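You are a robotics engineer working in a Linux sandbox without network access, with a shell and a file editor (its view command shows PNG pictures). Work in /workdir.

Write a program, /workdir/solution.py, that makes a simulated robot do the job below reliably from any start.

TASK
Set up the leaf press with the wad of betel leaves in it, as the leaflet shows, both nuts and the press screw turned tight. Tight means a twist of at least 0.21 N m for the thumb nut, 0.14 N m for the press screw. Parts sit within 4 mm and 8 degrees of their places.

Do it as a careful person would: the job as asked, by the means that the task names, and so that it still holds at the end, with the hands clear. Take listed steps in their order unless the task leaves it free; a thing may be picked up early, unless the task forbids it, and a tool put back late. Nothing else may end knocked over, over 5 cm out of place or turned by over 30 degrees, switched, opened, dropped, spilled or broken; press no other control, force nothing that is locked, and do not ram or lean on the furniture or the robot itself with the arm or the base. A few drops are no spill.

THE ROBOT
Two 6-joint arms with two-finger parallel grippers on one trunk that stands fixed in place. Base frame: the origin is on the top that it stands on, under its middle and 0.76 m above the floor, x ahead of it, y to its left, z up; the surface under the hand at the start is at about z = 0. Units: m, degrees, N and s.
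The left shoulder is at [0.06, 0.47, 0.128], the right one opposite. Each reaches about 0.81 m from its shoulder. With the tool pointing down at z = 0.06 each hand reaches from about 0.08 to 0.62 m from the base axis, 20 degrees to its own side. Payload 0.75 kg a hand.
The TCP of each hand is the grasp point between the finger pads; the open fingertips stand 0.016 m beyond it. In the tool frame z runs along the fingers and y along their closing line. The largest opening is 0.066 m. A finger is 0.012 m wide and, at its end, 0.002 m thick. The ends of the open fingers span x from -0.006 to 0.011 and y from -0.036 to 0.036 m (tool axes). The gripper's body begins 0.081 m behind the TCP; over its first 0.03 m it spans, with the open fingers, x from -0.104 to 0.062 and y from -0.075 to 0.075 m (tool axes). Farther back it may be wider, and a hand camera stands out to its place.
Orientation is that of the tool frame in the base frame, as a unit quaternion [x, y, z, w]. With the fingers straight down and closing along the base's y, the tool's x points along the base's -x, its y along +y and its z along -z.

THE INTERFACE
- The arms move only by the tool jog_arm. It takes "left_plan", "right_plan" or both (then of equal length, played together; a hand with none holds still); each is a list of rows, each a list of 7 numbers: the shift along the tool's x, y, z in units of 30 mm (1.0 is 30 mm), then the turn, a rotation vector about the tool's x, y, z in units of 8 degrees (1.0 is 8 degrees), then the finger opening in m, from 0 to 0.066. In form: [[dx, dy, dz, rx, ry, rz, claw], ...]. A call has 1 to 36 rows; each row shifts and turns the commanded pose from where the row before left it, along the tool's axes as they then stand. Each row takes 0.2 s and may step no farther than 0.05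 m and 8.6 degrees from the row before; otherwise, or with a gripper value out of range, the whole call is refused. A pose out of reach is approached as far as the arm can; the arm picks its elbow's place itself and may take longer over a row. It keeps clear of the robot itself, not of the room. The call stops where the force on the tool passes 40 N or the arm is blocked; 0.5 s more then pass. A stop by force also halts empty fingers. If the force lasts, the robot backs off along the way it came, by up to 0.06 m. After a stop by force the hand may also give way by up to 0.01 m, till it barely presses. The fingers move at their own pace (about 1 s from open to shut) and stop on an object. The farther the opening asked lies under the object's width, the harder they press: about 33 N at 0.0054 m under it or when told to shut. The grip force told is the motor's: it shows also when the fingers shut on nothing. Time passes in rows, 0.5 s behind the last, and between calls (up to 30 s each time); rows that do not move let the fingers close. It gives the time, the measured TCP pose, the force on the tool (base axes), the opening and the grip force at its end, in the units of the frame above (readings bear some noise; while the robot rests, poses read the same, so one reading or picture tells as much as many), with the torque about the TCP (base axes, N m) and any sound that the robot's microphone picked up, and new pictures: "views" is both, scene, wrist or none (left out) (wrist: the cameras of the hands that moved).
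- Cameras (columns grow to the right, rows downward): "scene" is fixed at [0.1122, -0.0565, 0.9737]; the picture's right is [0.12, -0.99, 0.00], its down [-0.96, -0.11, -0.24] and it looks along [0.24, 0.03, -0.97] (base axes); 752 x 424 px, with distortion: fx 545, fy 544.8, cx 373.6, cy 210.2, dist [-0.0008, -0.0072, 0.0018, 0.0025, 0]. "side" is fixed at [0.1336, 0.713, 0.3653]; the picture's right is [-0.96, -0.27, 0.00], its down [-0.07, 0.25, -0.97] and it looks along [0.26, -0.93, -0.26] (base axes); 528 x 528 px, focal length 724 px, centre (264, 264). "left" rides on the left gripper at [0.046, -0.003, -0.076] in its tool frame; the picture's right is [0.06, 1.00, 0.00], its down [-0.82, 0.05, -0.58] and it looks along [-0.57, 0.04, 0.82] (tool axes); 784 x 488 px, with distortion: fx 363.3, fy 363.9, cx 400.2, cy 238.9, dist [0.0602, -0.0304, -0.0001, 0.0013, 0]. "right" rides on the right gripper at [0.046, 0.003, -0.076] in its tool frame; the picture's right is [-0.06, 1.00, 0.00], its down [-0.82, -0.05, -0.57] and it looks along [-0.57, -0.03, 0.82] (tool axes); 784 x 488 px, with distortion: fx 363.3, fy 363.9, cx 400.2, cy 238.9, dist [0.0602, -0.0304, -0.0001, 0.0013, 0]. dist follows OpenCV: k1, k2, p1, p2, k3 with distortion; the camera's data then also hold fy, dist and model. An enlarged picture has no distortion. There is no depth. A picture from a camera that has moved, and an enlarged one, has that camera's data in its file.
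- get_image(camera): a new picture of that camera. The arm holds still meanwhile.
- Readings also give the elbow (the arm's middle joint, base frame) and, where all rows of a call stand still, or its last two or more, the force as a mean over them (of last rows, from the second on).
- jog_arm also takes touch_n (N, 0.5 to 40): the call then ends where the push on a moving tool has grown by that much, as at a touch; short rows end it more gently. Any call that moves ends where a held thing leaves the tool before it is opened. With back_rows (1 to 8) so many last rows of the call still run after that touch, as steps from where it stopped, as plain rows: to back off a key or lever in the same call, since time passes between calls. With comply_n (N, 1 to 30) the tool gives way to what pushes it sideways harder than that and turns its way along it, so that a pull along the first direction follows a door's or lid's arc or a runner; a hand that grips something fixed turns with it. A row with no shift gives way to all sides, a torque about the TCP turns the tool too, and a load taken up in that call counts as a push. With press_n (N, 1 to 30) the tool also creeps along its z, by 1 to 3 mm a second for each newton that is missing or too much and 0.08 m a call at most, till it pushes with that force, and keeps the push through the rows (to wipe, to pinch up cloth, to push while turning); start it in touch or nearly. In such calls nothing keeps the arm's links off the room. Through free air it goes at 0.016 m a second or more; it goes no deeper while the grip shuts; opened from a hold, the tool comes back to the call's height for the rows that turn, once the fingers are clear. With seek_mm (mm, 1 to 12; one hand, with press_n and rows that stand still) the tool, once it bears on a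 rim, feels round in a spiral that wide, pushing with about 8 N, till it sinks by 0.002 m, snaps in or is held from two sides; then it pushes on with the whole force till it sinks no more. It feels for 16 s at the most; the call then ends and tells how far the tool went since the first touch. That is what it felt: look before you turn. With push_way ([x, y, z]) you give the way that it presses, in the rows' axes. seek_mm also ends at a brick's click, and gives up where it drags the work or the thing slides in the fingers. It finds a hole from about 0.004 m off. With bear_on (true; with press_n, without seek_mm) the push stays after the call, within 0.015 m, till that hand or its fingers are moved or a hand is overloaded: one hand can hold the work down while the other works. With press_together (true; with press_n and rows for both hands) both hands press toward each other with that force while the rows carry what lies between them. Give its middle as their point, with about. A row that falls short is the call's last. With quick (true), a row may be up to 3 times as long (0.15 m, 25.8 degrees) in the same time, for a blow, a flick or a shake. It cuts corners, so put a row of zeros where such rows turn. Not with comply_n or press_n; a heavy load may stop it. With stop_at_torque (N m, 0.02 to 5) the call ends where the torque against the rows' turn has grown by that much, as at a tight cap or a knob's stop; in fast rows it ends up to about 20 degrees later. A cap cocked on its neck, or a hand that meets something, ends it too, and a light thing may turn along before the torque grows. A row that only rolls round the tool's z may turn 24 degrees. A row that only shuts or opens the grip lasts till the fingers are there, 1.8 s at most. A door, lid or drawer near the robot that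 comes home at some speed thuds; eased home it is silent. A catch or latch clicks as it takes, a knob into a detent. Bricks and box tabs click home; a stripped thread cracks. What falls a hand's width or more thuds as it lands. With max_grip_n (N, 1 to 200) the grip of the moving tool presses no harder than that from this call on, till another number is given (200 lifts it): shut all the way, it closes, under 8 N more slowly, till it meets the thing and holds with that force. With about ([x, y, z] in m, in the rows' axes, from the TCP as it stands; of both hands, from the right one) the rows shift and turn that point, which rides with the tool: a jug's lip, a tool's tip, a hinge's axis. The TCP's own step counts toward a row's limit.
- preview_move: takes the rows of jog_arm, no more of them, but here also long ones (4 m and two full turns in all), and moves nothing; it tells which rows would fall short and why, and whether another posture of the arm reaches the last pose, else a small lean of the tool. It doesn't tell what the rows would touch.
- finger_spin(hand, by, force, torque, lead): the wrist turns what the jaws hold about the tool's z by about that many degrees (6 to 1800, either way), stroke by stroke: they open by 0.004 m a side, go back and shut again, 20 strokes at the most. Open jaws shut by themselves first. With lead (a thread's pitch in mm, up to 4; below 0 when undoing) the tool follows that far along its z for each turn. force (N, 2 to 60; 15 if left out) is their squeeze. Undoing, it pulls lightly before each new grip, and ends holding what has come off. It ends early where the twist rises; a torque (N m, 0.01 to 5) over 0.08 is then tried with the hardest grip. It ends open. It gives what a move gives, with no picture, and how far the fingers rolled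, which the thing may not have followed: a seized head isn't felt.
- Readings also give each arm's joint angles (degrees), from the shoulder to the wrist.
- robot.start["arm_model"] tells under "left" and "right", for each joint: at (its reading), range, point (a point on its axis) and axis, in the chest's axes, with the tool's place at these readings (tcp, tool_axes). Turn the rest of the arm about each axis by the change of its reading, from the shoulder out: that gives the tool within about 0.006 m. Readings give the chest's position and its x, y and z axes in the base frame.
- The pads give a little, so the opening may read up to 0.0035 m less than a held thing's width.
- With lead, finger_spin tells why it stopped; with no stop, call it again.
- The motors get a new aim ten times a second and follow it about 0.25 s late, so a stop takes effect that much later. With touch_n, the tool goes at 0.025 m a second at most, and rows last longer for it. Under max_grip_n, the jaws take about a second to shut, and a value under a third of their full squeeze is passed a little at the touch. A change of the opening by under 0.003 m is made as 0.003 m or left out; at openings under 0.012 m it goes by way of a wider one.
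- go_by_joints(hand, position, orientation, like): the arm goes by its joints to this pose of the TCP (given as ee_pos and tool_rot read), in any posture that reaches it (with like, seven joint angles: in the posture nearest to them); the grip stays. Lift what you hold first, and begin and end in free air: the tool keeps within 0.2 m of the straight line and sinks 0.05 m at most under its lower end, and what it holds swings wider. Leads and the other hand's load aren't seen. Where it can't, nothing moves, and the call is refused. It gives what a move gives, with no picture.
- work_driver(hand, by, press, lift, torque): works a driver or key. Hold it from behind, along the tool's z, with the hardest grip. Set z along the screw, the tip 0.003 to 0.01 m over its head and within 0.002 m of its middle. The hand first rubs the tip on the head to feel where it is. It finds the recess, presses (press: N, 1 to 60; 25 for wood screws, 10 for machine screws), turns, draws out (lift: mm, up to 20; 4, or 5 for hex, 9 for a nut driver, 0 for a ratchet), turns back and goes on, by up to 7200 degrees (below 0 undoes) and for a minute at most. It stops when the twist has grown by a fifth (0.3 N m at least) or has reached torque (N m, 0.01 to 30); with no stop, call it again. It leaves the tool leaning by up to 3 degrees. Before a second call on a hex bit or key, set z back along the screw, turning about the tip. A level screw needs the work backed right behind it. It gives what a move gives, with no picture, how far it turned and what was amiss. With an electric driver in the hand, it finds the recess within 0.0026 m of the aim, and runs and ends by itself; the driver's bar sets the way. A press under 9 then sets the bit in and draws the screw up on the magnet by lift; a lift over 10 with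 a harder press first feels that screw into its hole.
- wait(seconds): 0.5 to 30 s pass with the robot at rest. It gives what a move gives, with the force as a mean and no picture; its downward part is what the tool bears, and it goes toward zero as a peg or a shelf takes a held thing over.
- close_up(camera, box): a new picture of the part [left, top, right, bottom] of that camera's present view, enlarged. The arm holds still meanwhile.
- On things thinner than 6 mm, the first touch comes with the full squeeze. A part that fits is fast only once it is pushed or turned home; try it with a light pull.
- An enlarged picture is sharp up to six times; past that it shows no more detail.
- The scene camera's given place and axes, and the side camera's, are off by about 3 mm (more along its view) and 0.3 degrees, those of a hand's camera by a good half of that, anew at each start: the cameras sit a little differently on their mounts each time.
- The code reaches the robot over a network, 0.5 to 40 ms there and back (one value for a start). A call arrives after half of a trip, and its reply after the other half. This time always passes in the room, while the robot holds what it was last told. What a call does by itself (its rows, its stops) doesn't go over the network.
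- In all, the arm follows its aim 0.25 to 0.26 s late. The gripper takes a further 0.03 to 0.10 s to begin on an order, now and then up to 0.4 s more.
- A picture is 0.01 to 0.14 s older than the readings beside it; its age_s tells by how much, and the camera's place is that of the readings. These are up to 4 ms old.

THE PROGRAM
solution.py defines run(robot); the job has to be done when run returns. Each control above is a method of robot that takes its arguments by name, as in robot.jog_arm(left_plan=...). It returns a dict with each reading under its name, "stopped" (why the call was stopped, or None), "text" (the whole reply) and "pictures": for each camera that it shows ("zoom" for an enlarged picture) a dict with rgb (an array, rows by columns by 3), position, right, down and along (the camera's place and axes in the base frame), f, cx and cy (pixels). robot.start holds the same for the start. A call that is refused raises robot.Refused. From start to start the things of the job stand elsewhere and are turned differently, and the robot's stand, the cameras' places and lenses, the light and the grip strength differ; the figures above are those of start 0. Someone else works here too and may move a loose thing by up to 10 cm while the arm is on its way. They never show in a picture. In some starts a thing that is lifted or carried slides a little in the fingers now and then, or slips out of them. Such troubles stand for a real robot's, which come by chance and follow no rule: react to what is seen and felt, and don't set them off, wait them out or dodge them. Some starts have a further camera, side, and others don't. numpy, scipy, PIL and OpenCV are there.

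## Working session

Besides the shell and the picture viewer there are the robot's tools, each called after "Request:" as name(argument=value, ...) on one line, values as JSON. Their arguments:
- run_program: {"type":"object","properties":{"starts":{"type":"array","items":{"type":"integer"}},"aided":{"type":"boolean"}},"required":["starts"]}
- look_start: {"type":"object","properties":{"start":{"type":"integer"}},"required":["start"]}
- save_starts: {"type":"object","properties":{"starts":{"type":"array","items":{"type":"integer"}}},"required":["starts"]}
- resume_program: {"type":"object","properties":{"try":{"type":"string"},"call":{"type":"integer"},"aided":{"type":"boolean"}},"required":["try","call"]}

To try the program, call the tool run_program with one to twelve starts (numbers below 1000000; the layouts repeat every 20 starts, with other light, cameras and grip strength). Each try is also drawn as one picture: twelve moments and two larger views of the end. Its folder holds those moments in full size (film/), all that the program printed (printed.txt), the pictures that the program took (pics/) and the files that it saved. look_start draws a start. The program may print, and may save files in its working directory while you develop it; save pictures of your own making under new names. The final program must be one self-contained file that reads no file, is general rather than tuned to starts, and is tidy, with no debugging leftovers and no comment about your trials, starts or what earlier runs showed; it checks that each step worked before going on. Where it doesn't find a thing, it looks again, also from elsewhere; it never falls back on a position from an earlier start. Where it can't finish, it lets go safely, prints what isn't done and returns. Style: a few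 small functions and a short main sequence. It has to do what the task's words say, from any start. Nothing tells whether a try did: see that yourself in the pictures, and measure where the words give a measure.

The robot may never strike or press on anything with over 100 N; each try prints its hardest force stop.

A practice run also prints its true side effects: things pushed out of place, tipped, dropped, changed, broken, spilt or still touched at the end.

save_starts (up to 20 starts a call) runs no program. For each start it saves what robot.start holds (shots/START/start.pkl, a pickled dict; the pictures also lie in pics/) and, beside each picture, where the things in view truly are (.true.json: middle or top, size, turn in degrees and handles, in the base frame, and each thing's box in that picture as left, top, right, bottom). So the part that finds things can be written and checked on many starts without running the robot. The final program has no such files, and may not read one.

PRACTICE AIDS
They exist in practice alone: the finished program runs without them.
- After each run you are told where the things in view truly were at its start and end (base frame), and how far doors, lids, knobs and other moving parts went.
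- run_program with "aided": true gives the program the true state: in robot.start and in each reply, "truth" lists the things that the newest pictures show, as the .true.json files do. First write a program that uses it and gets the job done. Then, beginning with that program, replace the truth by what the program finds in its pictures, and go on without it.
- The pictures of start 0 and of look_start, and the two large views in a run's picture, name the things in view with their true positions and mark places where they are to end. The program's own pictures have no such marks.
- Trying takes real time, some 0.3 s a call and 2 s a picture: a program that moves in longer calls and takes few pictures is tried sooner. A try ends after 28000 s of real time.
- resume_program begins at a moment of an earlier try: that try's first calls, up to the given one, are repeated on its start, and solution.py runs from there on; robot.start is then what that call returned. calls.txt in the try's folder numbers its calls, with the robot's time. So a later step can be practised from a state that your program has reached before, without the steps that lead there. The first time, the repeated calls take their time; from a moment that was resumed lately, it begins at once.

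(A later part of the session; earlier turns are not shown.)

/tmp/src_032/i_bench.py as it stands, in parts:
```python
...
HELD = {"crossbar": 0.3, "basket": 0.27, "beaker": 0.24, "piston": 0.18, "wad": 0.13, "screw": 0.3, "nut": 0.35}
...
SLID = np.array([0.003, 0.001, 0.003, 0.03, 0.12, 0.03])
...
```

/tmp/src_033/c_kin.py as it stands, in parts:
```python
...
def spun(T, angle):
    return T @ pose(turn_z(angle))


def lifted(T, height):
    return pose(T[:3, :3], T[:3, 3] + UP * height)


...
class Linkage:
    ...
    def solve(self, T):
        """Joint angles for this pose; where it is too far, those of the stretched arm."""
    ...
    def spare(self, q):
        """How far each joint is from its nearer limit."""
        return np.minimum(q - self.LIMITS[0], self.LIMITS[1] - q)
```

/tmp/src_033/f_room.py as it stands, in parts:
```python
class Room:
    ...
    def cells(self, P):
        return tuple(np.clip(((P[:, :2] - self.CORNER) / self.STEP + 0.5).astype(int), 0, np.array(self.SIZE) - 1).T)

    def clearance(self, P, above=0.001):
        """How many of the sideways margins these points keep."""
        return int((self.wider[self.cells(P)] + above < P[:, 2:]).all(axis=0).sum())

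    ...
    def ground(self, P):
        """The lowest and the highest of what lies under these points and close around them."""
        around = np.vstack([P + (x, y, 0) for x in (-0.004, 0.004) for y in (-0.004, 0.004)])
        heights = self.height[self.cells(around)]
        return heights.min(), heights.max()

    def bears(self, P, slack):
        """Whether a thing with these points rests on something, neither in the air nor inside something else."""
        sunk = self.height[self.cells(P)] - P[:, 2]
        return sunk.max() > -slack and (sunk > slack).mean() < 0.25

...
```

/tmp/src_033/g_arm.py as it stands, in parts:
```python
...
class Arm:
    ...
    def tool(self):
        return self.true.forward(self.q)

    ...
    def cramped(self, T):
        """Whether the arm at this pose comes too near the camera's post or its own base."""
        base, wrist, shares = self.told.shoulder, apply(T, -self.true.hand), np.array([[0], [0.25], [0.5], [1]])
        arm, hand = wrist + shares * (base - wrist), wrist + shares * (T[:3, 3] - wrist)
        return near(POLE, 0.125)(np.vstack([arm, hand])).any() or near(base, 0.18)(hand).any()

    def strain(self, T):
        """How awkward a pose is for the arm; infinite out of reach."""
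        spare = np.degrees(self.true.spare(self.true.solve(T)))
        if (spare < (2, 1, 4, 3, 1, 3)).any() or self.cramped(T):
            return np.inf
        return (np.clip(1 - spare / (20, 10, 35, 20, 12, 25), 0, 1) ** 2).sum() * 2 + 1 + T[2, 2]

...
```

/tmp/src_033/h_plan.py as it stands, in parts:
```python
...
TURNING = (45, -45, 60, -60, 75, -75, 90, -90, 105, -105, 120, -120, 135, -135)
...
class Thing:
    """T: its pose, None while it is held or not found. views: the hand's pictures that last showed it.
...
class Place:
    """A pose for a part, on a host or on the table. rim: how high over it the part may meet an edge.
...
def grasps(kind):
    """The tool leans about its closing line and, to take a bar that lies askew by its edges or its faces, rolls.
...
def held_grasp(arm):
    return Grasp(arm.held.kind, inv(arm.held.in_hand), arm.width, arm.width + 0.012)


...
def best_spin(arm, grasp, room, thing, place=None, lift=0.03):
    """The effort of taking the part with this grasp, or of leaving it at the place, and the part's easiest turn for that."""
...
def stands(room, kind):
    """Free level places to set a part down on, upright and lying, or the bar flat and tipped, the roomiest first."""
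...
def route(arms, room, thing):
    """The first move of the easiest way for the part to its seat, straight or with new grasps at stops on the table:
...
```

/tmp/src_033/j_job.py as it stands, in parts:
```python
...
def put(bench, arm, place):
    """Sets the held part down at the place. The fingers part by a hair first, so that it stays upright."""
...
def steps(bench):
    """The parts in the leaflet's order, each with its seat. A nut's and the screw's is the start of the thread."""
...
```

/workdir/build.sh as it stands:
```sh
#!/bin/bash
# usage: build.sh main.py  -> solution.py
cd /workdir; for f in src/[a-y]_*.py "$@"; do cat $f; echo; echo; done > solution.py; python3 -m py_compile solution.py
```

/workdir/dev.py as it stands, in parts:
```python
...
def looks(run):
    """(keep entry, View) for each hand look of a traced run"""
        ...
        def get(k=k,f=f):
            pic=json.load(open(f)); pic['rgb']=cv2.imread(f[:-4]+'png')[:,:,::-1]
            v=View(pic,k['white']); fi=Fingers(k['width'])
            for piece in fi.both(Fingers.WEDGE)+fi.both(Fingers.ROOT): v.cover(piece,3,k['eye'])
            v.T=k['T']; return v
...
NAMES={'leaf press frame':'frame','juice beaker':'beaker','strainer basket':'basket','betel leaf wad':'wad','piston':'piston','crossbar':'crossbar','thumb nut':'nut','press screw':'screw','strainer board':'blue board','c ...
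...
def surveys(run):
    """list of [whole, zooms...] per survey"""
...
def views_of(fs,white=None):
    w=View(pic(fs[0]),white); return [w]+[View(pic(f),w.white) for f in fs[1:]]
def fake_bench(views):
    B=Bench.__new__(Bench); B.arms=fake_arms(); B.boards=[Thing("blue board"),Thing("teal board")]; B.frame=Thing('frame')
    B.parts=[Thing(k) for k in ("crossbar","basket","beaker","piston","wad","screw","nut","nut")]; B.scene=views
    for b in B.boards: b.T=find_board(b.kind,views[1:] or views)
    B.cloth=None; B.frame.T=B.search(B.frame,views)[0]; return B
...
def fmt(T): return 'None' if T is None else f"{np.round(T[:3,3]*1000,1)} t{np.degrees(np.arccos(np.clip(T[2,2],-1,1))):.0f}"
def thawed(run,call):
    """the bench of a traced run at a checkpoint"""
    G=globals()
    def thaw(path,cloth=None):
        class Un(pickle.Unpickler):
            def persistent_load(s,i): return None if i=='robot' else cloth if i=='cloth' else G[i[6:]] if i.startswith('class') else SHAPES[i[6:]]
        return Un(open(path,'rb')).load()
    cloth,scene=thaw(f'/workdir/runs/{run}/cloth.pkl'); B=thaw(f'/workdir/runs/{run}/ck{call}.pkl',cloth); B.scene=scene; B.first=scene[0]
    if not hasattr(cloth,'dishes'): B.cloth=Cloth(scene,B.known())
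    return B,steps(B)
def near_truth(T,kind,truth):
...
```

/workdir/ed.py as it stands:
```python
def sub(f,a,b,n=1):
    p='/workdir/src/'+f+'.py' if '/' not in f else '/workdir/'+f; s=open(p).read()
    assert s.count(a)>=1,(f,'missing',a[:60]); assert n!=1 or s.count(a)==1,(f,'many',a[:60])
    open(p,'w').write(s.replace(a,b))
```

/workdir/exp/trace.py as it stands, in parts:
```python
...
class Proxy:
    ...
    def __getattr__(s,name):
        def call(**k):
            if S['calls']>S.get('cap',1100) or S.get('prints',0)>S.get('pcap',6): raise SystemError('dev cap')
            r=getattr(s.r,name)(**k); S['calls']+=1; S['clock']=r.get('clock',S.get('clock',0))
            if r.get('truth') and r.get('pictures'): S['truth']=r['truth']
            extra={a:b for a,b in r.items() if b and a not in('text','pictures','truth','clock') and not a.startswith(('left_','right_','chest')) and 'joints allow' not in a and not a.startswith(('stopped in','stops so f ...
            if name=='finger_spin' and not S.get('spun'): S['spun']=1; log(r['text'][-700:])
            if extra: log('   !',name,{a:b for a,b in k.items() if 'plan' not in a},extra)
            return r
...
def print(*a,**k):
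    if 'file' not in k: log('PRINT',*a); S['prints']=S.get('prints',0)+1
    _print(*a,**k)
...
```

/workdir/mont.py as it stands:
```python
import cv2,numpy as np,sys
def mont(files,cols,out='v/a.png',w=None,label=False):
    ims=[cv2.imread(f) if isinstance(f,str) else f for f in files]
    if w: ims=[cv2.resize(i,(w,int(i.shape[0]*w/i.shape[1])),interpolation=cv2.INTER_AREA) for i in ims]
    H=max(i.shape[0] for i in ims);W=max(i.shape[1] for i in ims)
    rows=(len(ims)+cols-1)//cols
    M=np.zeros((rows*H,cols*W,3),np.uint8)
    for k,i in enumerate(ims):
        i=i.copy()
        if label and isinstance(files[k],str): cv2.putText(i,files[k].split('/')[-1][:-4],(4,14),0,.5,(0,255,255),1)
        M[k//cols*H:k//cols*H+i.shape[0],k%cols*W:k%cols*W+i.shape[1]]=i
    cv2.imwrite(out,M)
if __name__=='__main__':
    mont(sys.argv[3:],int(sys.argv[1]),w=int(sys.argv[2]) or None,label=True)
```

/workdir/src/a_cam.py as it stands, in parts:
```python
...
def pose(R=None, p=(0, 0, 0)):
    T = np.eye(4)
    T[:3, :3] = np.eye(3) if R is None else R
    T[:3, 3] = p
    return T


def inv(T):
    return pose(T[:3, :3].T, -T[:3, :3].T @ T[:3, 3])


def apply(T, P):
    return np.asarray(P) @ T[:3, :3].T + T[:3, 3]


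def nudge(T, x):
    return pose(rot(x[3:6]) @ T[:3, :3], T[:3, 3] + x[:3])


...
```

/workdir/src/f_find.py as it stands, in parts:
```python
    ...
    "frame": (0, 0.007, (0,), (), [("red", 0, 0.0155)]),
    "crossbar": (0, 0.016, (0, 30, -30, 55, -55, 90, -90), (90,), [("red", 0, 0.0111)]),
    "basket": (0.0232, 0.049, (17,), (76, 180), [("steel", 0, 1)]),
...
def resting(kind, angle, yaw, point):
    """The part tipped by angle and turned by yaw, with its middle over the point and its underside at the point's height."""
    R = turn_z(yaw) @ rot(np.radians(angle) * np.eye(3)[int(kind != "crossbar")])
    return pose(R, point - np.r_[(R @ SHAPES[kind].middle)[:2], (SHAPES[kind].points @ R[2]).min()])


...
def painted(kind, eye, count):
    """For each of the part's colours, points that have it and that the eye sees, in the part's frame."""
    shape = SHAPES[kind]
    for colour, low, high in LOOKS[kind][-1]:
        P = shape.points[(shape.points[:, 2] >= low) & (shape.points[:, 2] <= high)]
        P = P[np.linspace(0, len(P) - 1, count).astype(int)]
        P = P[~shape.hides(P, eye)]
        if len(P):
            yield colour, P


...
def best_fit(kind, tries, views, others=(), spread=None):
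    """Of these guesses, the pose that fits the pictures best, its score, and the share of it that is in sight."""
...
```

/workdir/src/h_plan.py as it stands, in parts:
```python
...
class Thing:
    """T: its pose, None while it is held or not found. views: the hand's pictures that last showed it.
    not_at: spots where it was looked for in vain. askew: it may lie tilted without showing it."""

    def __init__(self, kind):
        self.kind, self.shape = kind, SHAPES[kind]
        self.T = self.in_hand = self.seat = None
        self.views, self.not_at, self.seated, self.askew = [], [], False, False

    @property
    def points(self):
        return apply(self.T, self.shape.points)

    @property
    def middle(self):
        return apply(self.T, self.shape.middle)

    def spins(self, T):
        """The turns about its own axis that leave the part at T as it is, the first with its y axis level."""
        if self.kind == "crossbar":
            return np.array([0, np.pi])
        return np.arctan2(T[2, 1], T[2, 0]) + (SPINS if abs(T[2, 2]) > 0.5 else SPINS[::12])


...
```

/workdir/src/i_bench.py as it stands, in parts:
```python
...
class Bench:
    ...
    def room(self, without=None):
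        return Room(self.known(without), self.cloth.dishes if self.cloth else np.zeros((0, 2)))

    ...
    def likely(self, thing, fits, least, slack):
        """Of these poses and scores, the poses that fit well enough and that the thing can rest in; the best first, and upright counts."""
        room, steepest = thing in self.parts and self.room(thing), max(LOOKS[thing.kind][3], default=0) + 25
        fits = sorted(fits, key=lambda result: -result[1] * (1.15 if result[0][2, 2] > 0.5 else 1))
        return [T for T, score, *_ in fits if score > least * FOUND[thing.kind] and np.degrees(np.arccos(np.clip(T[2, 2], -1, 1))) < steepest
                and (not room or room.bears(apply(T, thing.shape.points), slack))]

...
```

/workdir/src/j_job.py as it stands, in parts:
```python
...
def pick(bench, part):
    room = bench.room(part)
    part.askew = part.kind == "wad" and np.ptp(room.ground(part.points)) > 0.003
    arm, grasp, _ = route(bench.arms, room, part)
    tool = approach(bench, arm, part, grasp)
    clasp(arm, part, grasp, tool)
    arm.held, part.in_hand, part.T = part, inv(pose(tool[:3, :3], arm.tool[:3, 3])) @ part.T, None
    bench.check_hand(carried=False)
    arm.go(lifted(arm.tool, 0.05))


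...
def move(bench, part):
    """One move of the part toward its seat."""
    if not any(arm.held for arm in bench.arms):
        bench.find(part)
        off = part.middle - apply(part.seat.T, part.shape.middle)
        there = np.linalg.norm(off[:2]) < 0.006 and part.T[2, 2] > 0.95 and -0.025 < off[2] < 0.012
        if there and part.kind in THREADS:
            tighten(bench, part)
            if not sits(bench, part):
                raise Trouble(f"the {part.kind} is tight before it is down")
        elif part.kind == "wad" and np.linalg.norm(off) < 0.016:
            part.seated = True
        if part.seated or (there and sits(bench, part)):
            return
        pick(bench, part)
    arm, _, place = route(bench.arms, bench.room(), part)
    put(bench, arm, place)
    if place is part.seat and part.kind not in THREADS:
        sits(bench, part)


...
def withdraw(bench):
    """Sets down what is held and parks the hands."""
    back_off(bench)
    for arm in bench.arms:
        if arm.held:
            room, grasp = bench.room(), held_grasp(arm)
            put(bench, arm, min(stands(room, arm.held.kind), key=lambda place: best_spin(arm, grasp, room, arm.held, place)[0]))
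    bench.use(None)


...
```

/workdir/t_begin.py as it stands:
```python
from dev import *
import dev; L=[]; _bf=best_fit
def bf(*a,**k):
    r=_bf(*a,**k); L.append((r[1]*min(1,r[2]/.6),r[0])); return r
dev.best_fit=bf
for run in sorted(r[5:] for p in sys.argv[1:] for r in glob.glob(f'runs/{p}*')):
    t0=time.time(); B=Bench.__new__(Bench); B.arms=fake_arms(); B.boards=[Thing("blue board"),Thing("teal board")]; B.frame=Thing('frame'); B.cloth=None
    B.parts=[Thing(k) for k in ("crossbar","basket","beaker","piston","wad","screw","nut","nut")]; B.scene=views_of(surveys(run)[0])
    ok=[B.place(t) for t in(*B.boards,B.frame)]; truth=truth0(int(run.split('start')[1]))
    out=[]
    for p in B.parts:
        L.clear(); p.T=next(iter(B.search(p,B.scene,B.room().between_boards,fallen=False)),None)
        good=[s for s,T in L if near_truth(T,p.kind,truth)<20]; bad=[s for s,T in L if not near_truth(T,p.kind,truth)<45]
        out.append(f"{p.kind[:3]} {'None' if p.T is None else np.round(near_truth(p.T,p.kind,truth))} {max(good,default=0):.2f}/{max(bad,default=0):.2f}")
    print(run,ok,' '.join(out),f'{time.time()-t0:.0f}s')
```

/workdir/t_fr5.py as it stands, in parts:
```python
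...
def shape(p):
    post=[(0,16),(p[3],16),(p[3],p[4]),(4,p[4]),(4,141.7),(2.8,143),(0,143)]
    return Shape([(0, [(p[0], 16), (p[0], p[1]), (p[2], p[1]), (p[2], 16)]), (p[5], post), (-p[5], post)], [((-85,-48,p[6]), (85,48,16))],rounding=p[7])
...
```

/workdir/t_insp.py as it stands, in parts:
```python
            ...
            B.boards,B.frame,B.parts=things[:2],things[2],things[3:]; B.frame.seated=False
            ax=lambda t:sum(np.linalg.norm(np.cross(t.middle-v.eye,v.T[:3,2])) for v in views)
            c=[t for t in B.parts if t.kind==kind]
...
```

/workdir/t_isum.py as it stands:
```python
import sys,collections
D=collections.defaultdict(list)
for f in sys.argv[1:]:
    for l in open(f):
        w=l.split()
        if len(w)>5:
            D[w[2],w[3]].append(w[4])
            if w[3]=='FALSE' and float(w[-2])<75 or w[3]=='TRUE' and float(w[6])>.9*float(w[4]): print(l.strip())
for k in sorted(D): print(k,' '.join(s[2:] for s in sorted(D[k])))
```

```bash
cd /workdir && cat > /tmp/e.py <<'EOF'
from ed import sub
sub('h_plan','''    def spins(self, T):''','''    def at_seat(self, T):
        """Whether the part at T stands upright in its seat, or on its thread."""
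        if self.seat.host.T is None:
            return False
        off = apply(T, self.shape.middle) - apply(self.seat.T, self.shape.middle)
        return np.linalg.norm(off[:2]) < 0.006 and T[2, 2] > 0.95 and -0.025 < off[2] < 0.012

    def spins(self, T):''')
sub('i_bench','''(not room or room.bears(''','''(not room or thing.at_seat(T) or room.bears(''')
sub('j_job','''        off = part.middle - apply(part.seat.T, part.shape.middle)
        there = np.linalg.norm(off[:2]) < 0.006 and part.T[2, 2] > 0.95 and -0.025 < off[2] < 0.012
        if there and''','''        there = part.at_seat(part.T)
        if there and''')
sub('j_job','''np.linalg.norm(off) < 0.016:''','''np.linalg.norm(part.middle - apply(part.seat.T, part.shape.middle)) < 0.016:''')
sub('j_job','''    arm.held, part.in_hand, part.T = part, inv(pose(tool[:3, :3], arm.tool[:3, 3])) @ part.T, None
''','''    arm.held, part.in_hand = part, inv(pose(tool[:3, :3], arm.tool[:3, 3])) @ part.T
    part.origin, part.T = Place(part.T), None
''')
sub('j_job','''            room, grasp = bench.room(), held_grasp(arm)
            put(bench, arm, min(stands(room, arm.held.kind), key=lambda place: best_spin(arm, grasp, room, arm.held, place)[0]))''','''            room, grasp, part = bench.room(), held_grasp(arm), arm.held
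            put(bench, arm, min([part.origin] + stands(room, part.kind), key=lambda place: best_spin(arm, grasp, room, part, place)[0]))''')
sub('h_plan','''        self.T = self.in_hand = self.seat = None''','''        self.T = self.in_hand = self.seat = self.origin = None''')
sub('h_plan','''    not_at: spots where it was looked for in vain. askew''','''    origin: where it was last picked up. not_at: spots where it was looked for in vain. askew''')
sub('./dev.py','''B.scene=views
    for b''','''B.scene=views; steps(B)
    for b''')
s=open('/workdir/t_insp.py').read()
s=s.replace("            ax=lambda","            crossbar,basket=[([t for t in B.parts if t.kind==a]+[Thing(a)])[0] for a in ('crossbar','basket')]\n            for t in B.parts: t.seat=Place(pose(),crossbar) if t.kind=='screw' else Place(pose(p=(0,0,1)),B.frame)\n            ax=lambda")
open('/workdir/t_insp.py','w').write(s)
s=open('/workdir/t_begin.py').read()
s=s.replace("B.scene=views_of(surveys(run)[0])","B.scene=views_of(surveys(run)[0]); steps(B)")
open('/workdir/t_begin.py','w').write(s)
EOF
./py /tmp/e.py
cat > t_held.py <<'EOF'
# scores of the held part's fit in recorded pictures; and of the same fit in a picture with empty fingers
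from dev import *
import collections
D=collections.defaultdict(list); E=collections.defaultdict(list)
for run in sorted(r[5:] for p in sys.argv[1:] for r in glob.glob(f'runs/{p}*')):
    L=list(looks(run)); n=collections.Counter()
    for i,(k,g) in enumerate(L):
        if k['held'] and n[k['held'][0]]<4:
            kind,T=k['held']; n[kind]+=1; v=g(); v.T=k['eye']
            D[kind].append(best_fit(kind,[nudge(T,np.r_[0,0,z,0,0,0]) for z in (0,.003)],[v],spread=SLID)[1])
            if n[kind]==1:
                k2,g2=L[(i*7)%len(L)]
                if not k2['held']: v=g2(); v.T=k['eye']; E[kind].append(best_fit(kind,[nudge(T,np.r_[x,0,z,0,0,0]) for z in (0,.005,-.005) for x in (0,.005,-.005)],[v],spread=SLID)[1])
for k in D: print(k,HELD[k],np.round(np.percentile(D[k],[0,3,10,25,50,90]),2),len(D[k]),'empty',np.round(sorted(E[k])[-4:],2))
EOF
(timeout 570 ./py t_held.py 023 025 032 > /tmp/h.txt 2>&1 & KIND=beaker,basket,wad,piston,crossbar timeout 570 ./py t_insp.py 032_start49 032_start50 032_start51 032_start52 032_start54 032_start57 025_start22 025_start26 025_start33 025_start36 025_start37 > /tmp/i1.txt 2>&1; wait); cat /tmp/h.txt; python3 t_isum.py /tmp/i1.txt
```

```text
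beaker 0.24 [ 0.31  0.36  0.39  0.41  0.44  0.51] 53 empty [ 0.21  0.23  0.24  0.24]
basket 0.27 [ 0.47  0.48  0.51  0.53  0.55  0.60] 49 empty [ 0.09  0.10  0.16  0.16]
wad 0.13 [ 0.22  0.26  0.29  0.32  0.36  0.42] 52 empty [ 0.08  0.08  0.09  0.13]
piston 0.18 [ 0.25  0.30  0.36  0.41  0.49  0.58] 49 empty [ 0.08  0.10  0.10  0.13]
crossbar 0.3 [ 0.46  0.51  0.53  0.54  0.57  0.63] 40 empty [ 0.09  0.10  0.11  0.15]
nut 0.2 [ 0.24  0.40  0.41  0.44  0.53  0.60] 46 empty [ 0.08  0.10  0.13  0.13]
screw 0.3 [ 0.14  0.14  0.17  0.46  0.49  0.56] 19 empty [ 0.04  0.04  0.09  0.13]
49 110 wad TRUE  0.24 rival 0.22 d2 t0/0 guess off 4 7s
50 217 crossbar TRUE  0.62 rival 0.67 d1 t1/0 guess off 4 7s
50 224 crossbar TRUE  0.63 rival 0.67 d1 t1/0 guess off 4 7s
50 231 crossbar TRUE  0.63 rival 0.66 d1 t1/0 guess off 4 7s
50 238 crossbar TRUE  0.61 rival 0.64 d1 t1/0 guess off 4 7s
51 99 wad TRUE  0.33 rival 0.30 d1 t0/0 guess off 4 6s
51 184 crossbar TRUE  0.57 rival 0.59 d1 t28/28 guess off 2 7s
51 191 crossbar TRUE  0.58 rival 0.62 d1 t27/28 guess off 5 7s
51 198 crossbar TRUE  0.59 rival 0.62 d1 t27/28 guess off 5 7s
51 205 crossbar TRUE  0.58 rival 0.62 d1 t28/28 guess off 5 7s
51 212 crossbar TRUE  0.58 rival 0.62 d1 t28/28 guess off 5 7s
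54 202 crossbar TRUE  0.60 rival 0.59 d2 t0/0 guess off 5 7s
57 152 piston FALSE 0.23 rival 0.17 d16 t111/0 guess off 68 6s
57 225 crossbar FALSE 0.38 rival 0.25 d19 t90/90 guess off 5 6s
57 232 crossbar FALSE 0.28 rival 0.25 d14 t90/90 guess off 24 7s
26 104 wad FALSE 0.24 rival 0.23 d4 t0/23 guess off 2 6s
('basket', 'TRUE') 49 49 51 51 52 52 54 55
('beaker', 'FALSE') 14 15 16 16 16 17 19 20 21 21 21 22 22 23 23 23 23 23 24 24 25 25 26 26 29 30
('beaker', 'TRUE') 35 41 41 42 44 44 46 46 47 50 50 51
('crossbar', 'FALSE') 28 38
('crossbar', 'TRUE') 49 50 53 57 58 58 58 58 58 58 59 60 60 60 61 62 63 63 63 63
('piston', 'FALSE') 23
('piston', 'TRUE') 45 51 52 55 56 57 59 59 66
('wad', 'FALSE') 24
('wad', 'TRUE') 24 25 27 27 33 33 35 37 42 44
```

```bash
cd /workdir && SHOW=1 ./py t_insp.py 032_start57:225:232:152 032_start50:217; ./lg 032_start57 195 240 | cut -c1-220 | grep -v travel
```

```text
57 152 piston FALSE 0.23 rival 0.17 d16 t111/0 guess off 68 6s
57 225 crossbar FALSE 0.38 rival 0.25 d19 t90/90 guess off 5 7s
57 232 crossbar FALSE 0.28 rival 0.25 d14 t90/90 guess off 24 7s
50 217 crossbar TRUE  0.62 rival 0.67 d1 t1/0 guess off 4 7s
195   ease left 2.7 [0.4 0.4 -2.7][0.3 -0.1 -0.1] 18.4/0.9/-0 13.0/1.1/2 5.4/1.8/1 5.1/0.8/2 3.4/0.9/2 2.7/0.6/3 2.7/0.6/6
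197   fingers put 18 -> 18.0 0.0 [0.6 0.2 0.0][-0.1 -0.3 -0.1]
198   fingers put 24 -> 24.0 0.1 [0.0 -0.3 0.0][0.0 0.0 -0.0]
200   look l sits learnt [-0.0 0.1 -0.0][0.0 0.0 0.0] | piston [296, -51, 82] y-44 t0
202   look l look_at learnt [-0.4 -0.1 -0.1][0.0 0.1 -0.1] | piston [296, -51, 82] y-44 t0
202    fit confirm frame 0.43/0.44 [-0.3 -1.5 -0.0][-0.0 -0.0 -0.1] 1
202    fit sits piston 0.50/0.60 [0.2 1.4 0.6][0.1 0.5 -0.1] 1
202  sits piston True
202 === MOUNT crossbar t 306 cpu 106s
205   look r look_at learnt [-0.7 0.3 -0.3][0.1 0.1 -0.0] | crossbar [197, -296, 16] y0 t51
207   look r look_at learnt [0.6 -0.5 0.2][0.1 -0.2 0.1] | crossbar [197, -296, 16] y0 t51
207    fit confirm nut 0.62/1.00 [0.4 -0.6 -3.2][-3.2 1.3 -0.3] 1
207  inspect crossbar 0.39 0.39 0.39 0.31 best [197.1 -290.7 11.1] t53 y0 lost: []
207  route crossbar right lean 40 h1 stand [115.0 -71.3 0.0] t0 y0 2.2s
209   look r approach learnt [-0.3 0.2 -0.1][0.1 0.1 0.0] | crossbar [197, -296, 16] y0 t51
209    fit approach crossbar 0.51/0.69 [-0.3 -1.0 -0.2][-4.0 0.5 0.4] 1
216   ease left -0.3 [-0.1 -0.3 0.3][-0.1 0.1 0.2] 27.3/1.9/2 22.3/1.8/3 16.2/1.3/3 10.0/0.5/3 4.6/1.3/2 1.2/0.5/3 -0.3/0.3/3
218   fingers clasp 0 -> 9.6 33.5 [-0.3 -0.3 0.8][0.0 -0.1 0.1]
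218 PRINT Trying again: the fingers missed the crossbar.
220   fingers back_off 20 -> 19.5 0.3 [-0.3 0.1 0.5][-0.0 0.1 0.0]
223   look r look_at learnt [-0.2 0.1 -0.5][0.0 -0.0 0.0] | crossbar [197, -291, 15] y-1 t90
225   look r look_at learnt [0.6 0.0 0.7][0.1 -0.1 -0.0] | crossbar [197, -291, 15] y-1 t90
225    fit confirm teal board 0.54/0.35 [0.4 7.9 0.0][0.0 -0.0 -1.3] 1
225    fit confirm nut 0.23/1.00 [1.9 6.0 -3.5][0.5 -3.8 0.8] 1
225    search inspect nut 0.60 0.28 0.21 0.17 best [185.7 -252.5 5.4] t83 y12 -> 1
225  inspect crossbar 0.46 0.42 0.41 0.22 best [219.3 -283.8 17.9] t89 y0 lost: []
225 PRINT Trying again: no way to bring the crossbar to its place.
227   fingers back_off 30 -> 29.7 0.1 [0.3 0.0 0.2][0.0 -0.2 0.0]
230   look r look_at learnt [-0.2 -0.3 0.0][0.0 -0.0 -0.1] | crossbar [197, -291, 15] y-1 t90
232   look r look_at learnt [0.1 0.1 -0.6][-0.1 0.0 0.0] | crossbar [197, -291, 15] y-1 t90
232    fit confirm screw 0.20/0.51 [2.7 6.5 1.4][8.4 -2.3 4.7] 1
232    fit confirm nut 0.24/1.00 [1.6 1.5 -0.7][-0.3 -6.0 1.9] 1
232    search inspect nut 0.51 0.34 0.27 0.23 best [177.3 -310.7 21.9] t102 y-99 -> 1
232  inspect crossbar 0.29 0.25 0.25 0.07 best [210.0 -284.8 14.2] t90 y0 lost: ['crossbar']
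240    fit place blue board 0.59/0.77 [0.5 0.9 -0.2][-0.0 0.0 0.1] 1
240    fit place teal board 0.57/0.87 [-0.4 -0.1 -0.1][-0.0 0.0 0.1] 1
240    fit place frame 0.47/0.85 [0.2 0.7 -0.1][0.0 0.0 0.1] 1
240  survey sightings frame [296, -51, 72] y-112 t0; beaker [296, -51, 42] y93 t0; basket [296, -51, 63] y-48 t0; wad [301, -52, 51] y86 t0; piston [296, -51, 82] y-44 t0; crossbar [197, -291, 15] y-1 t90; nut [155, -165
240    search sightings crossbar 0.63 0.26 0.05 0.04 best [196.8 -295.0 12.7] t87 y-0 -> 2
```

View /workdir/v/a.png

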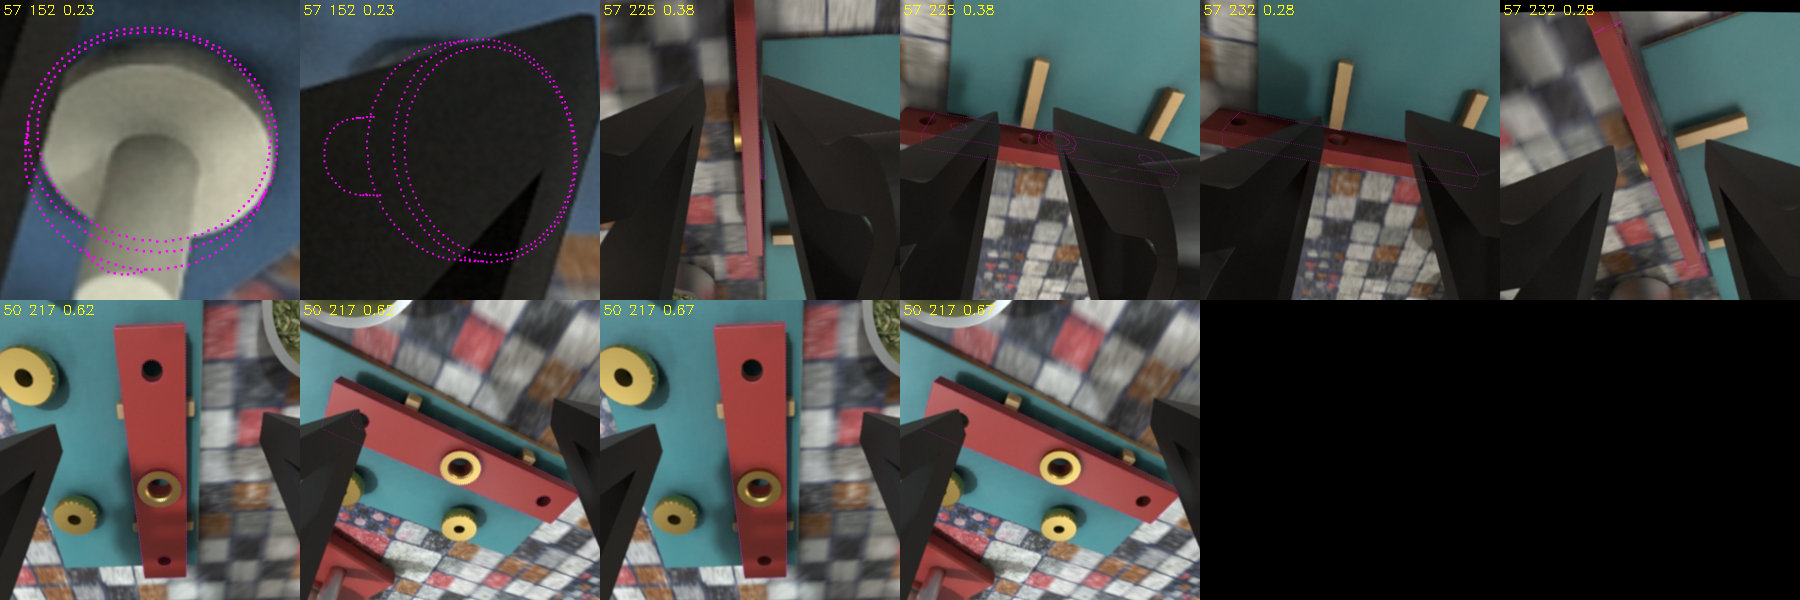

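```bash
cd /workdir && cat > /tmp/e.py <<'EOF'
from ed import sub
sub('f_find','''[("red", 0, 0.0111)]),''','''[("red", 0, 0.0111), ("brass", 0.0135, 1)]),''')
sub('f_find','''        P = P[np.linspace(0, len(P) - 1, count).astype(int)]
''','''        P = P[np.linspace(0, len(P) - 1, min(count, len(P))).astype(int)]
''')
sub('./dev.py','''    return B,steps(B)''','''    for t in B.parts: t.origin=None
    return B,steps(B)''')
EOF
./py /tmp/e.py
cat > t_route.py <<'EOF'
# plans from the poses that the inspections of a run found: t_route.py kind RUN...
from dev import *
import re
kind=sys.argv[1]
for run in sys.argv[2:]:
    log=open(f'runs/{run}/log.txt').read().split('\n'); L={k['call']:k for k,g in looks(run)}
    cks=[int(l.split()[0]) for l in log if f'MOUNT {kind}' in l]
    for ck in cks:
        B,order=thawed(run,ck); part=[p for p in order if p.kind==kind and not p.seated][0]
        k=[k for c,k in L.items() if c>ck+6][0]
        Ts=[T for a,T in k['things'] if a==kind]
        if Ts: part.T=min(Ts,key=lambda T:np.linalg.norm(T[:3,3]-part.T[:3,3])) if part.T is not None else Ts[0]
        t0=time.time(); out=fmt(part.T)
        try:
            for hop in range(3):
                arm,g,place=route(B.arms,B.room(part),part); c=best_spin(arm,g,B.room(part),part)[0]; tool=spun(part.T,best_spin(arm,g,B.room(part),part)[1])@g.T
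                out+=f" | {arm.side[0]} w{g.width*1000:.0f} lean{g.lean:.0f} tilt{np.degrees(np.arccos(-tool[2,2])):.0f} e{c:.1f}/{best_spin(arm,g,B.room(part),part,place)[0]:.1f} "+('SEAT' if place is part.seat else fmt(place.T))
                if place is part.seat: break
                part.T=resting(kind,0,np.arctan2(place.T[1,0],place.T[0,0]),np.r_[place.T[:2,3],apply(place.T,part.shape.points)[:,2].min()]) if place.tipped else place.T
        except Trouble as e: out+=f' {e}'
        print(run[-2:],out,f'{time.time()-t0:.0f}s',flush=True)
EOF
(./py t_route.py crossbar 032_start57 032_start51 032_start52 032_start50 023_start24 023_start27 032_start49 032_start54 > /tmp/b1.txt 2>&1 & ./py t_route.py nut 023_start21 025_start26 025_start33 032_start49 032_start54 025_start22 023_start28 > /tmp/b2.txt 2>&1; wait); cat /tmp/b1.txt /tmp/b2.txt;  KIND=crossbar ./py t_insp.py 032_start57 032_start50:217 032_start51:184 032_start52
```

```text
57 [ 197.10 -290.70   11.10] t53 | r w11 lean82 tilt29 e0.2/0.2 [130.00 -64.70  11.20] t50 | r w30 lean0 tilt0 e0.1/0.1 SEAT 8s
51 [ 247.10 -157.80   25.80] t167 no way to bring the crossbar to its place 7s
50 [ 292.70 -168.00    9.70] t2 | r w30 lean25 tilt26 e0.3/0.2 SEAT 1s
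24 [ 196.30 -298.90    9.50] t37 | r w30 lean20 tilt17 e1.8/0.1 [382.50 -86.20   7.10] t30 | r w30 lean0 tilt0 e0.1/0.1 SEAT 8s
27 [ 196.50 -246.00   10.30] t37 | r w30 lean0 tilt37 e3.2/0.1 SEAT 7s
49 [ 189.20 -344.30   -0.80] t12 no way to bring the crossbar to its place 6s
54 [ 235.10 -216.40   27.40] t176 no way to bring the crossbar to its place 6s
21 [393.40 -71.50   5.00] t43 | r w27 lean35 tilt12 e0.8/0.2 SEAT 2s
21 [233.90  -0.80 127.50] t0 | l w27 lean20 tilt20 e0.9/0.1 SEAT 2s
26 [ 132.30 -100.70    5.00] t42 | r w27 lean35 tilt12 e0.1/0.2 SEAT 2s
26 [ 305.10    2.90  127.40] t0 | l w27 lean20 tilt20 e0.9/0.1 SEAT 2s
33 [ 178.20 -186.00    8.60] t44 | r w27 lean35 tilt9 e0.8/0.2 SEAT 2s
33 [ 148.50 -271.60   17.70] t91 no way to bring the nut to its place 8s
49 [ 238.70 -209.20    5.70] t18 | r w27 lean0 tilt18 e0.3/0.3 SEAT 2s
54 [ 317.10 -128.90    1.60] t10 | r w27 lean20 tilt15 e0.9/0.1 SEAT 2s
54 [273.40 -45.40 126.90] t0 | l w27 lean20 tilt20 e0.9/0.1 SEAT 2s
22 [ 183.70 -204.00    5.30] t8 | r w27 lean20 tilt15 e0.9/0.1 SEAT 1s
22 [ 325.40 -120.90  126.70] t0 | r w27 lean20 tilt20 e0.9/0.1 SEAT 2s
28 [ 230.00 -147.50    7.90] t1 | r w27 lean20 tilt21 e0.1/0.1 SEAT 2s
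28 [345.30 -58.00 127.40] t0 | r w27 lean20 tilt20 e0.9/0.1 SEAT 2s
57 207 crossbar TRUE  0.49 rival 0.00 d2 t51/51 guess off 7 7s
57 225 crossbar FALSE 0.31 rival 0.21 d23 t90/90 guess off 5 6s
57 232 crossbar FALSE 0.25 rival 0.22 d14 t90/90 guess off 24 7s
57 244 crossbar TRUE  0.58 rival 0.42 d1 t89/90 guess off 4 7s
57 251 crossbar TRUE  0.49 rival 0.33 d1 t90/90 guess off 1 7s
57 258 crossbar TRUE  0.58 rival 0.47 d1 t90/90 guess off 2 8s
57 265 crossbar TRUE  0.53 rival 0.36 d1 t90/90 guess off 2 8s
50 217 crossbar TRUE  0.62 rival 0.67 d1 t1/0 guess off 4 8s
51 184 crossbar TRUE  0.51 rival 0.59 d1 t28/28 guess off 2 8s
```

```bash
cd /workdir && ./lg 032_start49 180 236 | grep -v "travel\|ease\|fingers" | cut -c1-200 | head -24; cat > /tmp/t.py <<'EOF'
from dev import *
for run,kind,c in (('032_start49','crossbar',None),('025_start33','nut',1)):
    log=open(f'runs/{run}/log.txt').read().split('\n'); L={k['call']:(k,g) for k,g in looks(run)}
    ck=[int(l.split()[0]) for l in log if f'MOUNT {kind}' in l][-1]
    B,order=thawed(run,ck); part=[p for p in order if p.kind==kind and not p.seated][0]
    k,g=[k for c,k in L.items() if c>ck+6][0]
    part.T=min([T for a,T in k['things'] if a==kind],key=lambda T:np.linalg.norm(T[:3,3]-part.T[:3,3]))
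    print(run,ck,fmt(part.T),[(t['centre'],t.get('tilt')) for t in k['truth'] if NAMES.get(t['name'])==kind])
    room=B.room(part); out=[]
    for gr in grasps(kind):
        for arm in B.arms[1:]:
            for a in part.spins(part.T):
                tool=spun(part.T,a)@gr.T; P=apply(tool,gr.hand)
                if room.clearance(P)>0: out.append((np.degrees(np.arccos(-tool[2,2])),gr.lean,room.clearance(P),arm.strain(tool),arm.cramped(tool),np.degrees(arm.true.spare(arm.true.solve(tool))).round()))
    for o in sorted(out,key=lambda o:o[0])[:12]: print(o)
EOF
./py /tmp/t.py
```

```text
188   look l sits learnt [0.1 0.1 -0.2][0.0 0.0 0.0] | piston [259, -103, 82] y150 t0
191   look r look_at learnt [0.3 -0.2 -0.3][0.0 0.1 -0.2] | piston [259, -103, 82] y150 t0
191    fit sits piston 0.45/0.67 [1.2 -1.1 1.7][0.1 0.5 -0.4] 1
191  sits piston True
191 === MOUNT crossbar t 310 cpu 86s
193   look r look_at learnt [-0.4 1.4 0.4][-0.0 0.1 0.5] | crossbar [183, -353, 13] y170 t12
195   look r look_at learnt [0.5 1.0 1.3][0.1 -0.0 -0.1] | crossbar [183, -353, 13] y170 t12
195    fit confirm nut 0.83/0.97 [0.6 0.9 -0.1][1.1 -2.0 -0.0] 1
195    fit confirm nut 0.73/1.00 [0.2 1.3 2.1][-0.7 -0.5 0.0] 1
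195  inspect crossbar 0.53 0.53 0.51 0.43 best [188.8 -343.0 3.0] t12 y170 lost: []
195  route crossbar right lean 15 h5 SEAT 2.4s
197   look r approach learnt [-1.7 0.2 -0.8][-0.1 0.4 -0.1] | crossbar [183, -353, 13] y170 t12
197    fit approach crossbar 0.74/0.68 [-0.7 1.4 1.3][1.0 0.7 -0.2] 1
206   look r check_hand learnt [-0.2 -0.1 0.2][-0.0 -0.1 -0.0] | crossbar [183, -352, 13] y170 t12
206    fit check_hand crossbar 0.70/0.62 [-0.0 0.9 0.0][-0.1 0.6 -0.5] 1
207  route crossbar right lean 14 h6 SEAT 0.0s
209   look r check_hand learnt [2.7 -1.5 -0.6][-0.0 -0.2 -0.1] | crossbar [263, -101, 174] y-106 t1
209    fit check_hand crossbar 0.57/0.62 [-0.0 -0.1 0.0][0.2 -0.0 0.1] 1
211   look r check_hand learnt [-0.1 -0.1 0.1][0.0 0.0 -0.0] | crossbar [261, -101, 164] y-106 t1
211    fit check_hand crossbar 0.58/0.62 [-0.0 -0.1 0.0][0.4 -0.0 0.0] 1
227   look r check_hand learnt [0.1 0.2 0.0][0.1 -0.0 -0.1] | crossbar [259, -101, 124] y-107 t0
227    fit check_hand crossbar 0.53/0.62 [-0.1 0.1 0.0][0.1 1.1 0.4] 1
232   look r sits learnt [0.0 -0.2 -0.1][-0.0 -0.0 0.1] | crossbar [259, -101, 124] y-107 t0
234   look r look_at learnt [0.0 0.4 -0.2][0.1 -0.0 0.0] | crossbar [259, -101, 124] y-107 t0Traceback (most recent call last):
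  File "/tmp/t.py", line 7, in <module>
    part.T=min([T for a,T in k['things'] if a==kind],key=lambda T:np.linalg.norm(T[:3,3]-part.T[:3,3]))
           ~~~^^^^^^^^^^^^^^^^^^^^^^^^^^^^^^^^^^^^^^^^^^^^^^^^^^^^^^^^^^^^^^^^^^^^^^^^^^^^^^^^^^^^^^^^^
ValueError: min() iterable argument is empty
```

```bash
cd /workdir && sed -i "s/(('032_start49','crossbar',None),('025_start33','nut',1))/(('025_start33','nut',1),)/" /tmp/t.py && sed -i "s/for arm in B.arms\[1:\]/for arm in B.arms/" /tmp/t.py && cat >> /tmp/t.py <<'EOF'
    im=cv2.resize(cv2.applyColorMap((np.clip(room.height/.04,0,1)*255).astype(np.uint8),cv2.COLORMAP_JET)[130:500,230:620],None,fx=2,fy=2,interpolation=0)
    for r,c in zip(*room.cells(part.points)): im[2*(r-130),2*(c-230)]=255
    mont([im],1)
EOF
./py /tmp/t.py; ./lg 025_start33 760 790 | grep -v "travel\|ease\|fingers" | cut -c1-200 | head
```

```text
025_start33 762 [ 148.50 -271.60   17.70] t91 [([0.183, -0.175, 0.011], 50), ([0.27, -0.11, 0.134], 0)]
760   look r sits learnt [-0.0 -0.1 -0.1][-0.0 0.0 -0.0] | frame [277, -48, 72] y-97 t0; nut [183, -175, 11] y162 t50; nut [270, -110, 134] y-139 t0
762   look r look_at learnt [-0.2 0.1 0.1][0.0 0.0 0.1] | nut [183, -175, 11] y162 t50; nut [270, -110, 134] y-139 t0
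762    fit sits nut 0.44/0.97 [0.7 -0.7 1.6][0.8 6.5 0.1] 
762  sits nut True
762 === MOUNT nut t 982 cpu 132s
764   look r look_at learnt [0.1 -0.1 -0.2][-0.0 -0.0 0.0] | nut [183, -175, 11] y162 t50; nut [270, -110, 134] y-139 t0
766   look r look_at learnt [0.3 -0.4 -0.4][-0.0 -0.1 -0.0] | nut [183, -175, 11] y162 t50; nut [270, -110, 134] y-139 t0
766    fit confirm screw 0.33/0.57 [-4.1 -2.8 -2.8][-0.8 0.7 0.1] 
766  inspect nut 0.43 0.33 0.23 0.21 best [177.3 -185.0 6.0] t53 y-2 lost: ['nut']
774    search survey frame 0.51 0.12 0.12 0.09 best [273.9 -54.3 -0.0] t0 y83 
```

```bash
cd /workdir && cat > /tmp/t.py <<'EOF'
from dev import *
def show(B,part):
    out=fmt(part.T); kind=part.kind
    try:
        for hop in range(4):
            room=B.room(part); arm,g,place=route(B.arms,room,part); c,a=best_spin(arm,g,room,part); tool=spun(part.T,a)@g.T
            out+=f" | {arm.side[0]} w{g.width*1000:.0f} lean{g.lean:.0f} tilt{np.degrees(np.arccos(-tool[2,2])):.0f} e{c:.1f}/{best_spin(arm,g,room,part,place)[0]:.1f} "+('SEAT' if place is part.seat else fmt(place.T))
            if place is part.seat: break
            part.T=place.T
    except Trouble as e: out+=f' {e}'
    print(out,flush=True)
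run='032_start49'; L={k['call']:(k,g) for k,g in looks(run)}
B,order=thawed(run,234); part=order[5]
for c in (252,254,256,344):
    for a,T in L.get(c,[{'things':[]}])[0]['things']:
        if a=='nut' and abs(T[2,2])<.3 and abs(T[0,3]-.24)<.02: part.T=T
show(B,part)
rng=np.random.default_rng(int(sys.argv[1]))
for i in range(14):
    room=B.room(part)
    while True:
        T=resting('nut',(90,90,180)[i%3],rng.uniform(0,6.3),np.array([rng.uniform(.14,.42),rng.uniform(-.33,.2),0])); lo,hi=room.ground(apply(T,part.shape.points))
        if hi-lo<.001 and hi<.009: break
    part.T=lifted(T,hi); show(B,part)
EOF
./py /tmp/t.py 0
```

```text
[ 241.30 -222.70   12.70] t89 | r w27 lean105 tilt16 e1.0/0.1 [ 145.00   10.30   13.60] t90 | r w27 lean60 tilt30 e0.3/0.6 SEAT
[ 220.00 -302.90   21.50] t90 | r w27 lean90 tilt0 e0.2/1.1 SEAT
[378.60 -49.30  13.60] t90 | l w27 lean60 tilt30 e0.2/0.7 SEAT
[ 327.80   13.00   14.00] t180 no way to bring the nut to its place
[ 252.60  203.20   13.60] t90 | l w27 lean60 tilt30 e1.4/0.7 SEAT
[ 325.00   15.50   13.60] t90 | l w27 lean75 tilt15 e0.4/0.8 SEAT
[ 248.90 -258.40   21.80] t180 no way to bring the nut to its place
[ 198.10    4.70   13.60] t90 | r w27 lean105 tilt15 e0.1/0.1 [ 145.00   10.30   13.60] t90 | r w27 lean60 tilt30 e0.3/0.6 SEAT
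[ 367.10   83.60   20.90] t90 | l w27 lean60 tilt30 e0.2/0.7 SEAT
[182.10 -91.30  14.00] t180 no way to bring the nut to its place
[ 229.70   29.60   13.60] t90 | r w27 lean60 tilt30 e1.0/0.6 SEAT
[ 401.60 -143.10   13.60] t90 | r w27 lean60 tilt30 e0.9/0.6 SEAT
[407.30 -65.10  14.00] t180 no way to bring the nut to its place
[ 262.10   73.70   20.90] t90 | r w27 lean90 tilt0 e1.1/1.3 SEAT
[ 295.20   86.40   20.90] t90 | r w27 lean60 tilt30 e0.2/0.6 SEAT
```

```bash
cd /workdir && cat > /tmp/e.py <<'EOF'
from ed import sub
sub('h_plan','''(0.027, 0.04, 0.009, 0.004, TURNING)]),''','''(0.027, 0.04, 0.009, 0.004, TURNING),
                 (0.016, 0.032, 0.002, 0.003, (135, -135, 150, -150))]),''')
EOF
./py /tmp/e.py; sed -i 's/(90,90,180)\[i%3\]/180/; s/range(14)/range(5)/' /tmp/t.py; ./py /tmp/t.py 0
```

```text
[ 241.30 -222.70   12.70] t89 | r w27 lean105 tilt16 e1.0/0.1 [ 145.00   10.30   13.60] t90 | r w27 lean60 tilt30 e0.3/0.6 SEAT
[ 215.50 -308.30   21.80] t180 | r w16 lean150 tilt30 e0.2/0.6 [ 400.00   26.30   13.60] t90 | l w27 lean60 tilt30 e0.2/0.7 SEAT
[381.70 -43.00  14.00] t180 | l w16 lean135 tilt45 e0.4/0.4 [ 400.00   40.30   13.60] t90 | r w27 lean60 tilt30 e0.2/0.6 SEAT
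[ 327.80   13.00   14.00] t180 | l w16 lean135 tilt45 e0.4/0.4 [ 400.00   40.30   13.60] t90 | r w27 lean60 tilt30 e0.2/0.6 SEAT
[ 247.40  198.50   14.00] t180 | l w16 lean135 tilt45 e1.2/0.4 [ 400.00   40.30   13.60] t90 | r w27 lean60 tilt30 e0.2/0.6 SEAT
[ 332.00   14.70   14.00] t180 | l w16 lean135 tilt45 e0.6/0.4 [ 400.00   40.30   13.60] t90 | r w27 lean60 tilt30 e0.2/0.6 SEAT
```

```bash
cd /workdir && sed -i "s/S.get('pcap',6)/S.get('pcap',9)/" exp/trace.py && ./build.sh exp/trace.py && rm -rf /tmp/src_033 && cp -r src /tmp/src_033
```

```text
(no output)
```

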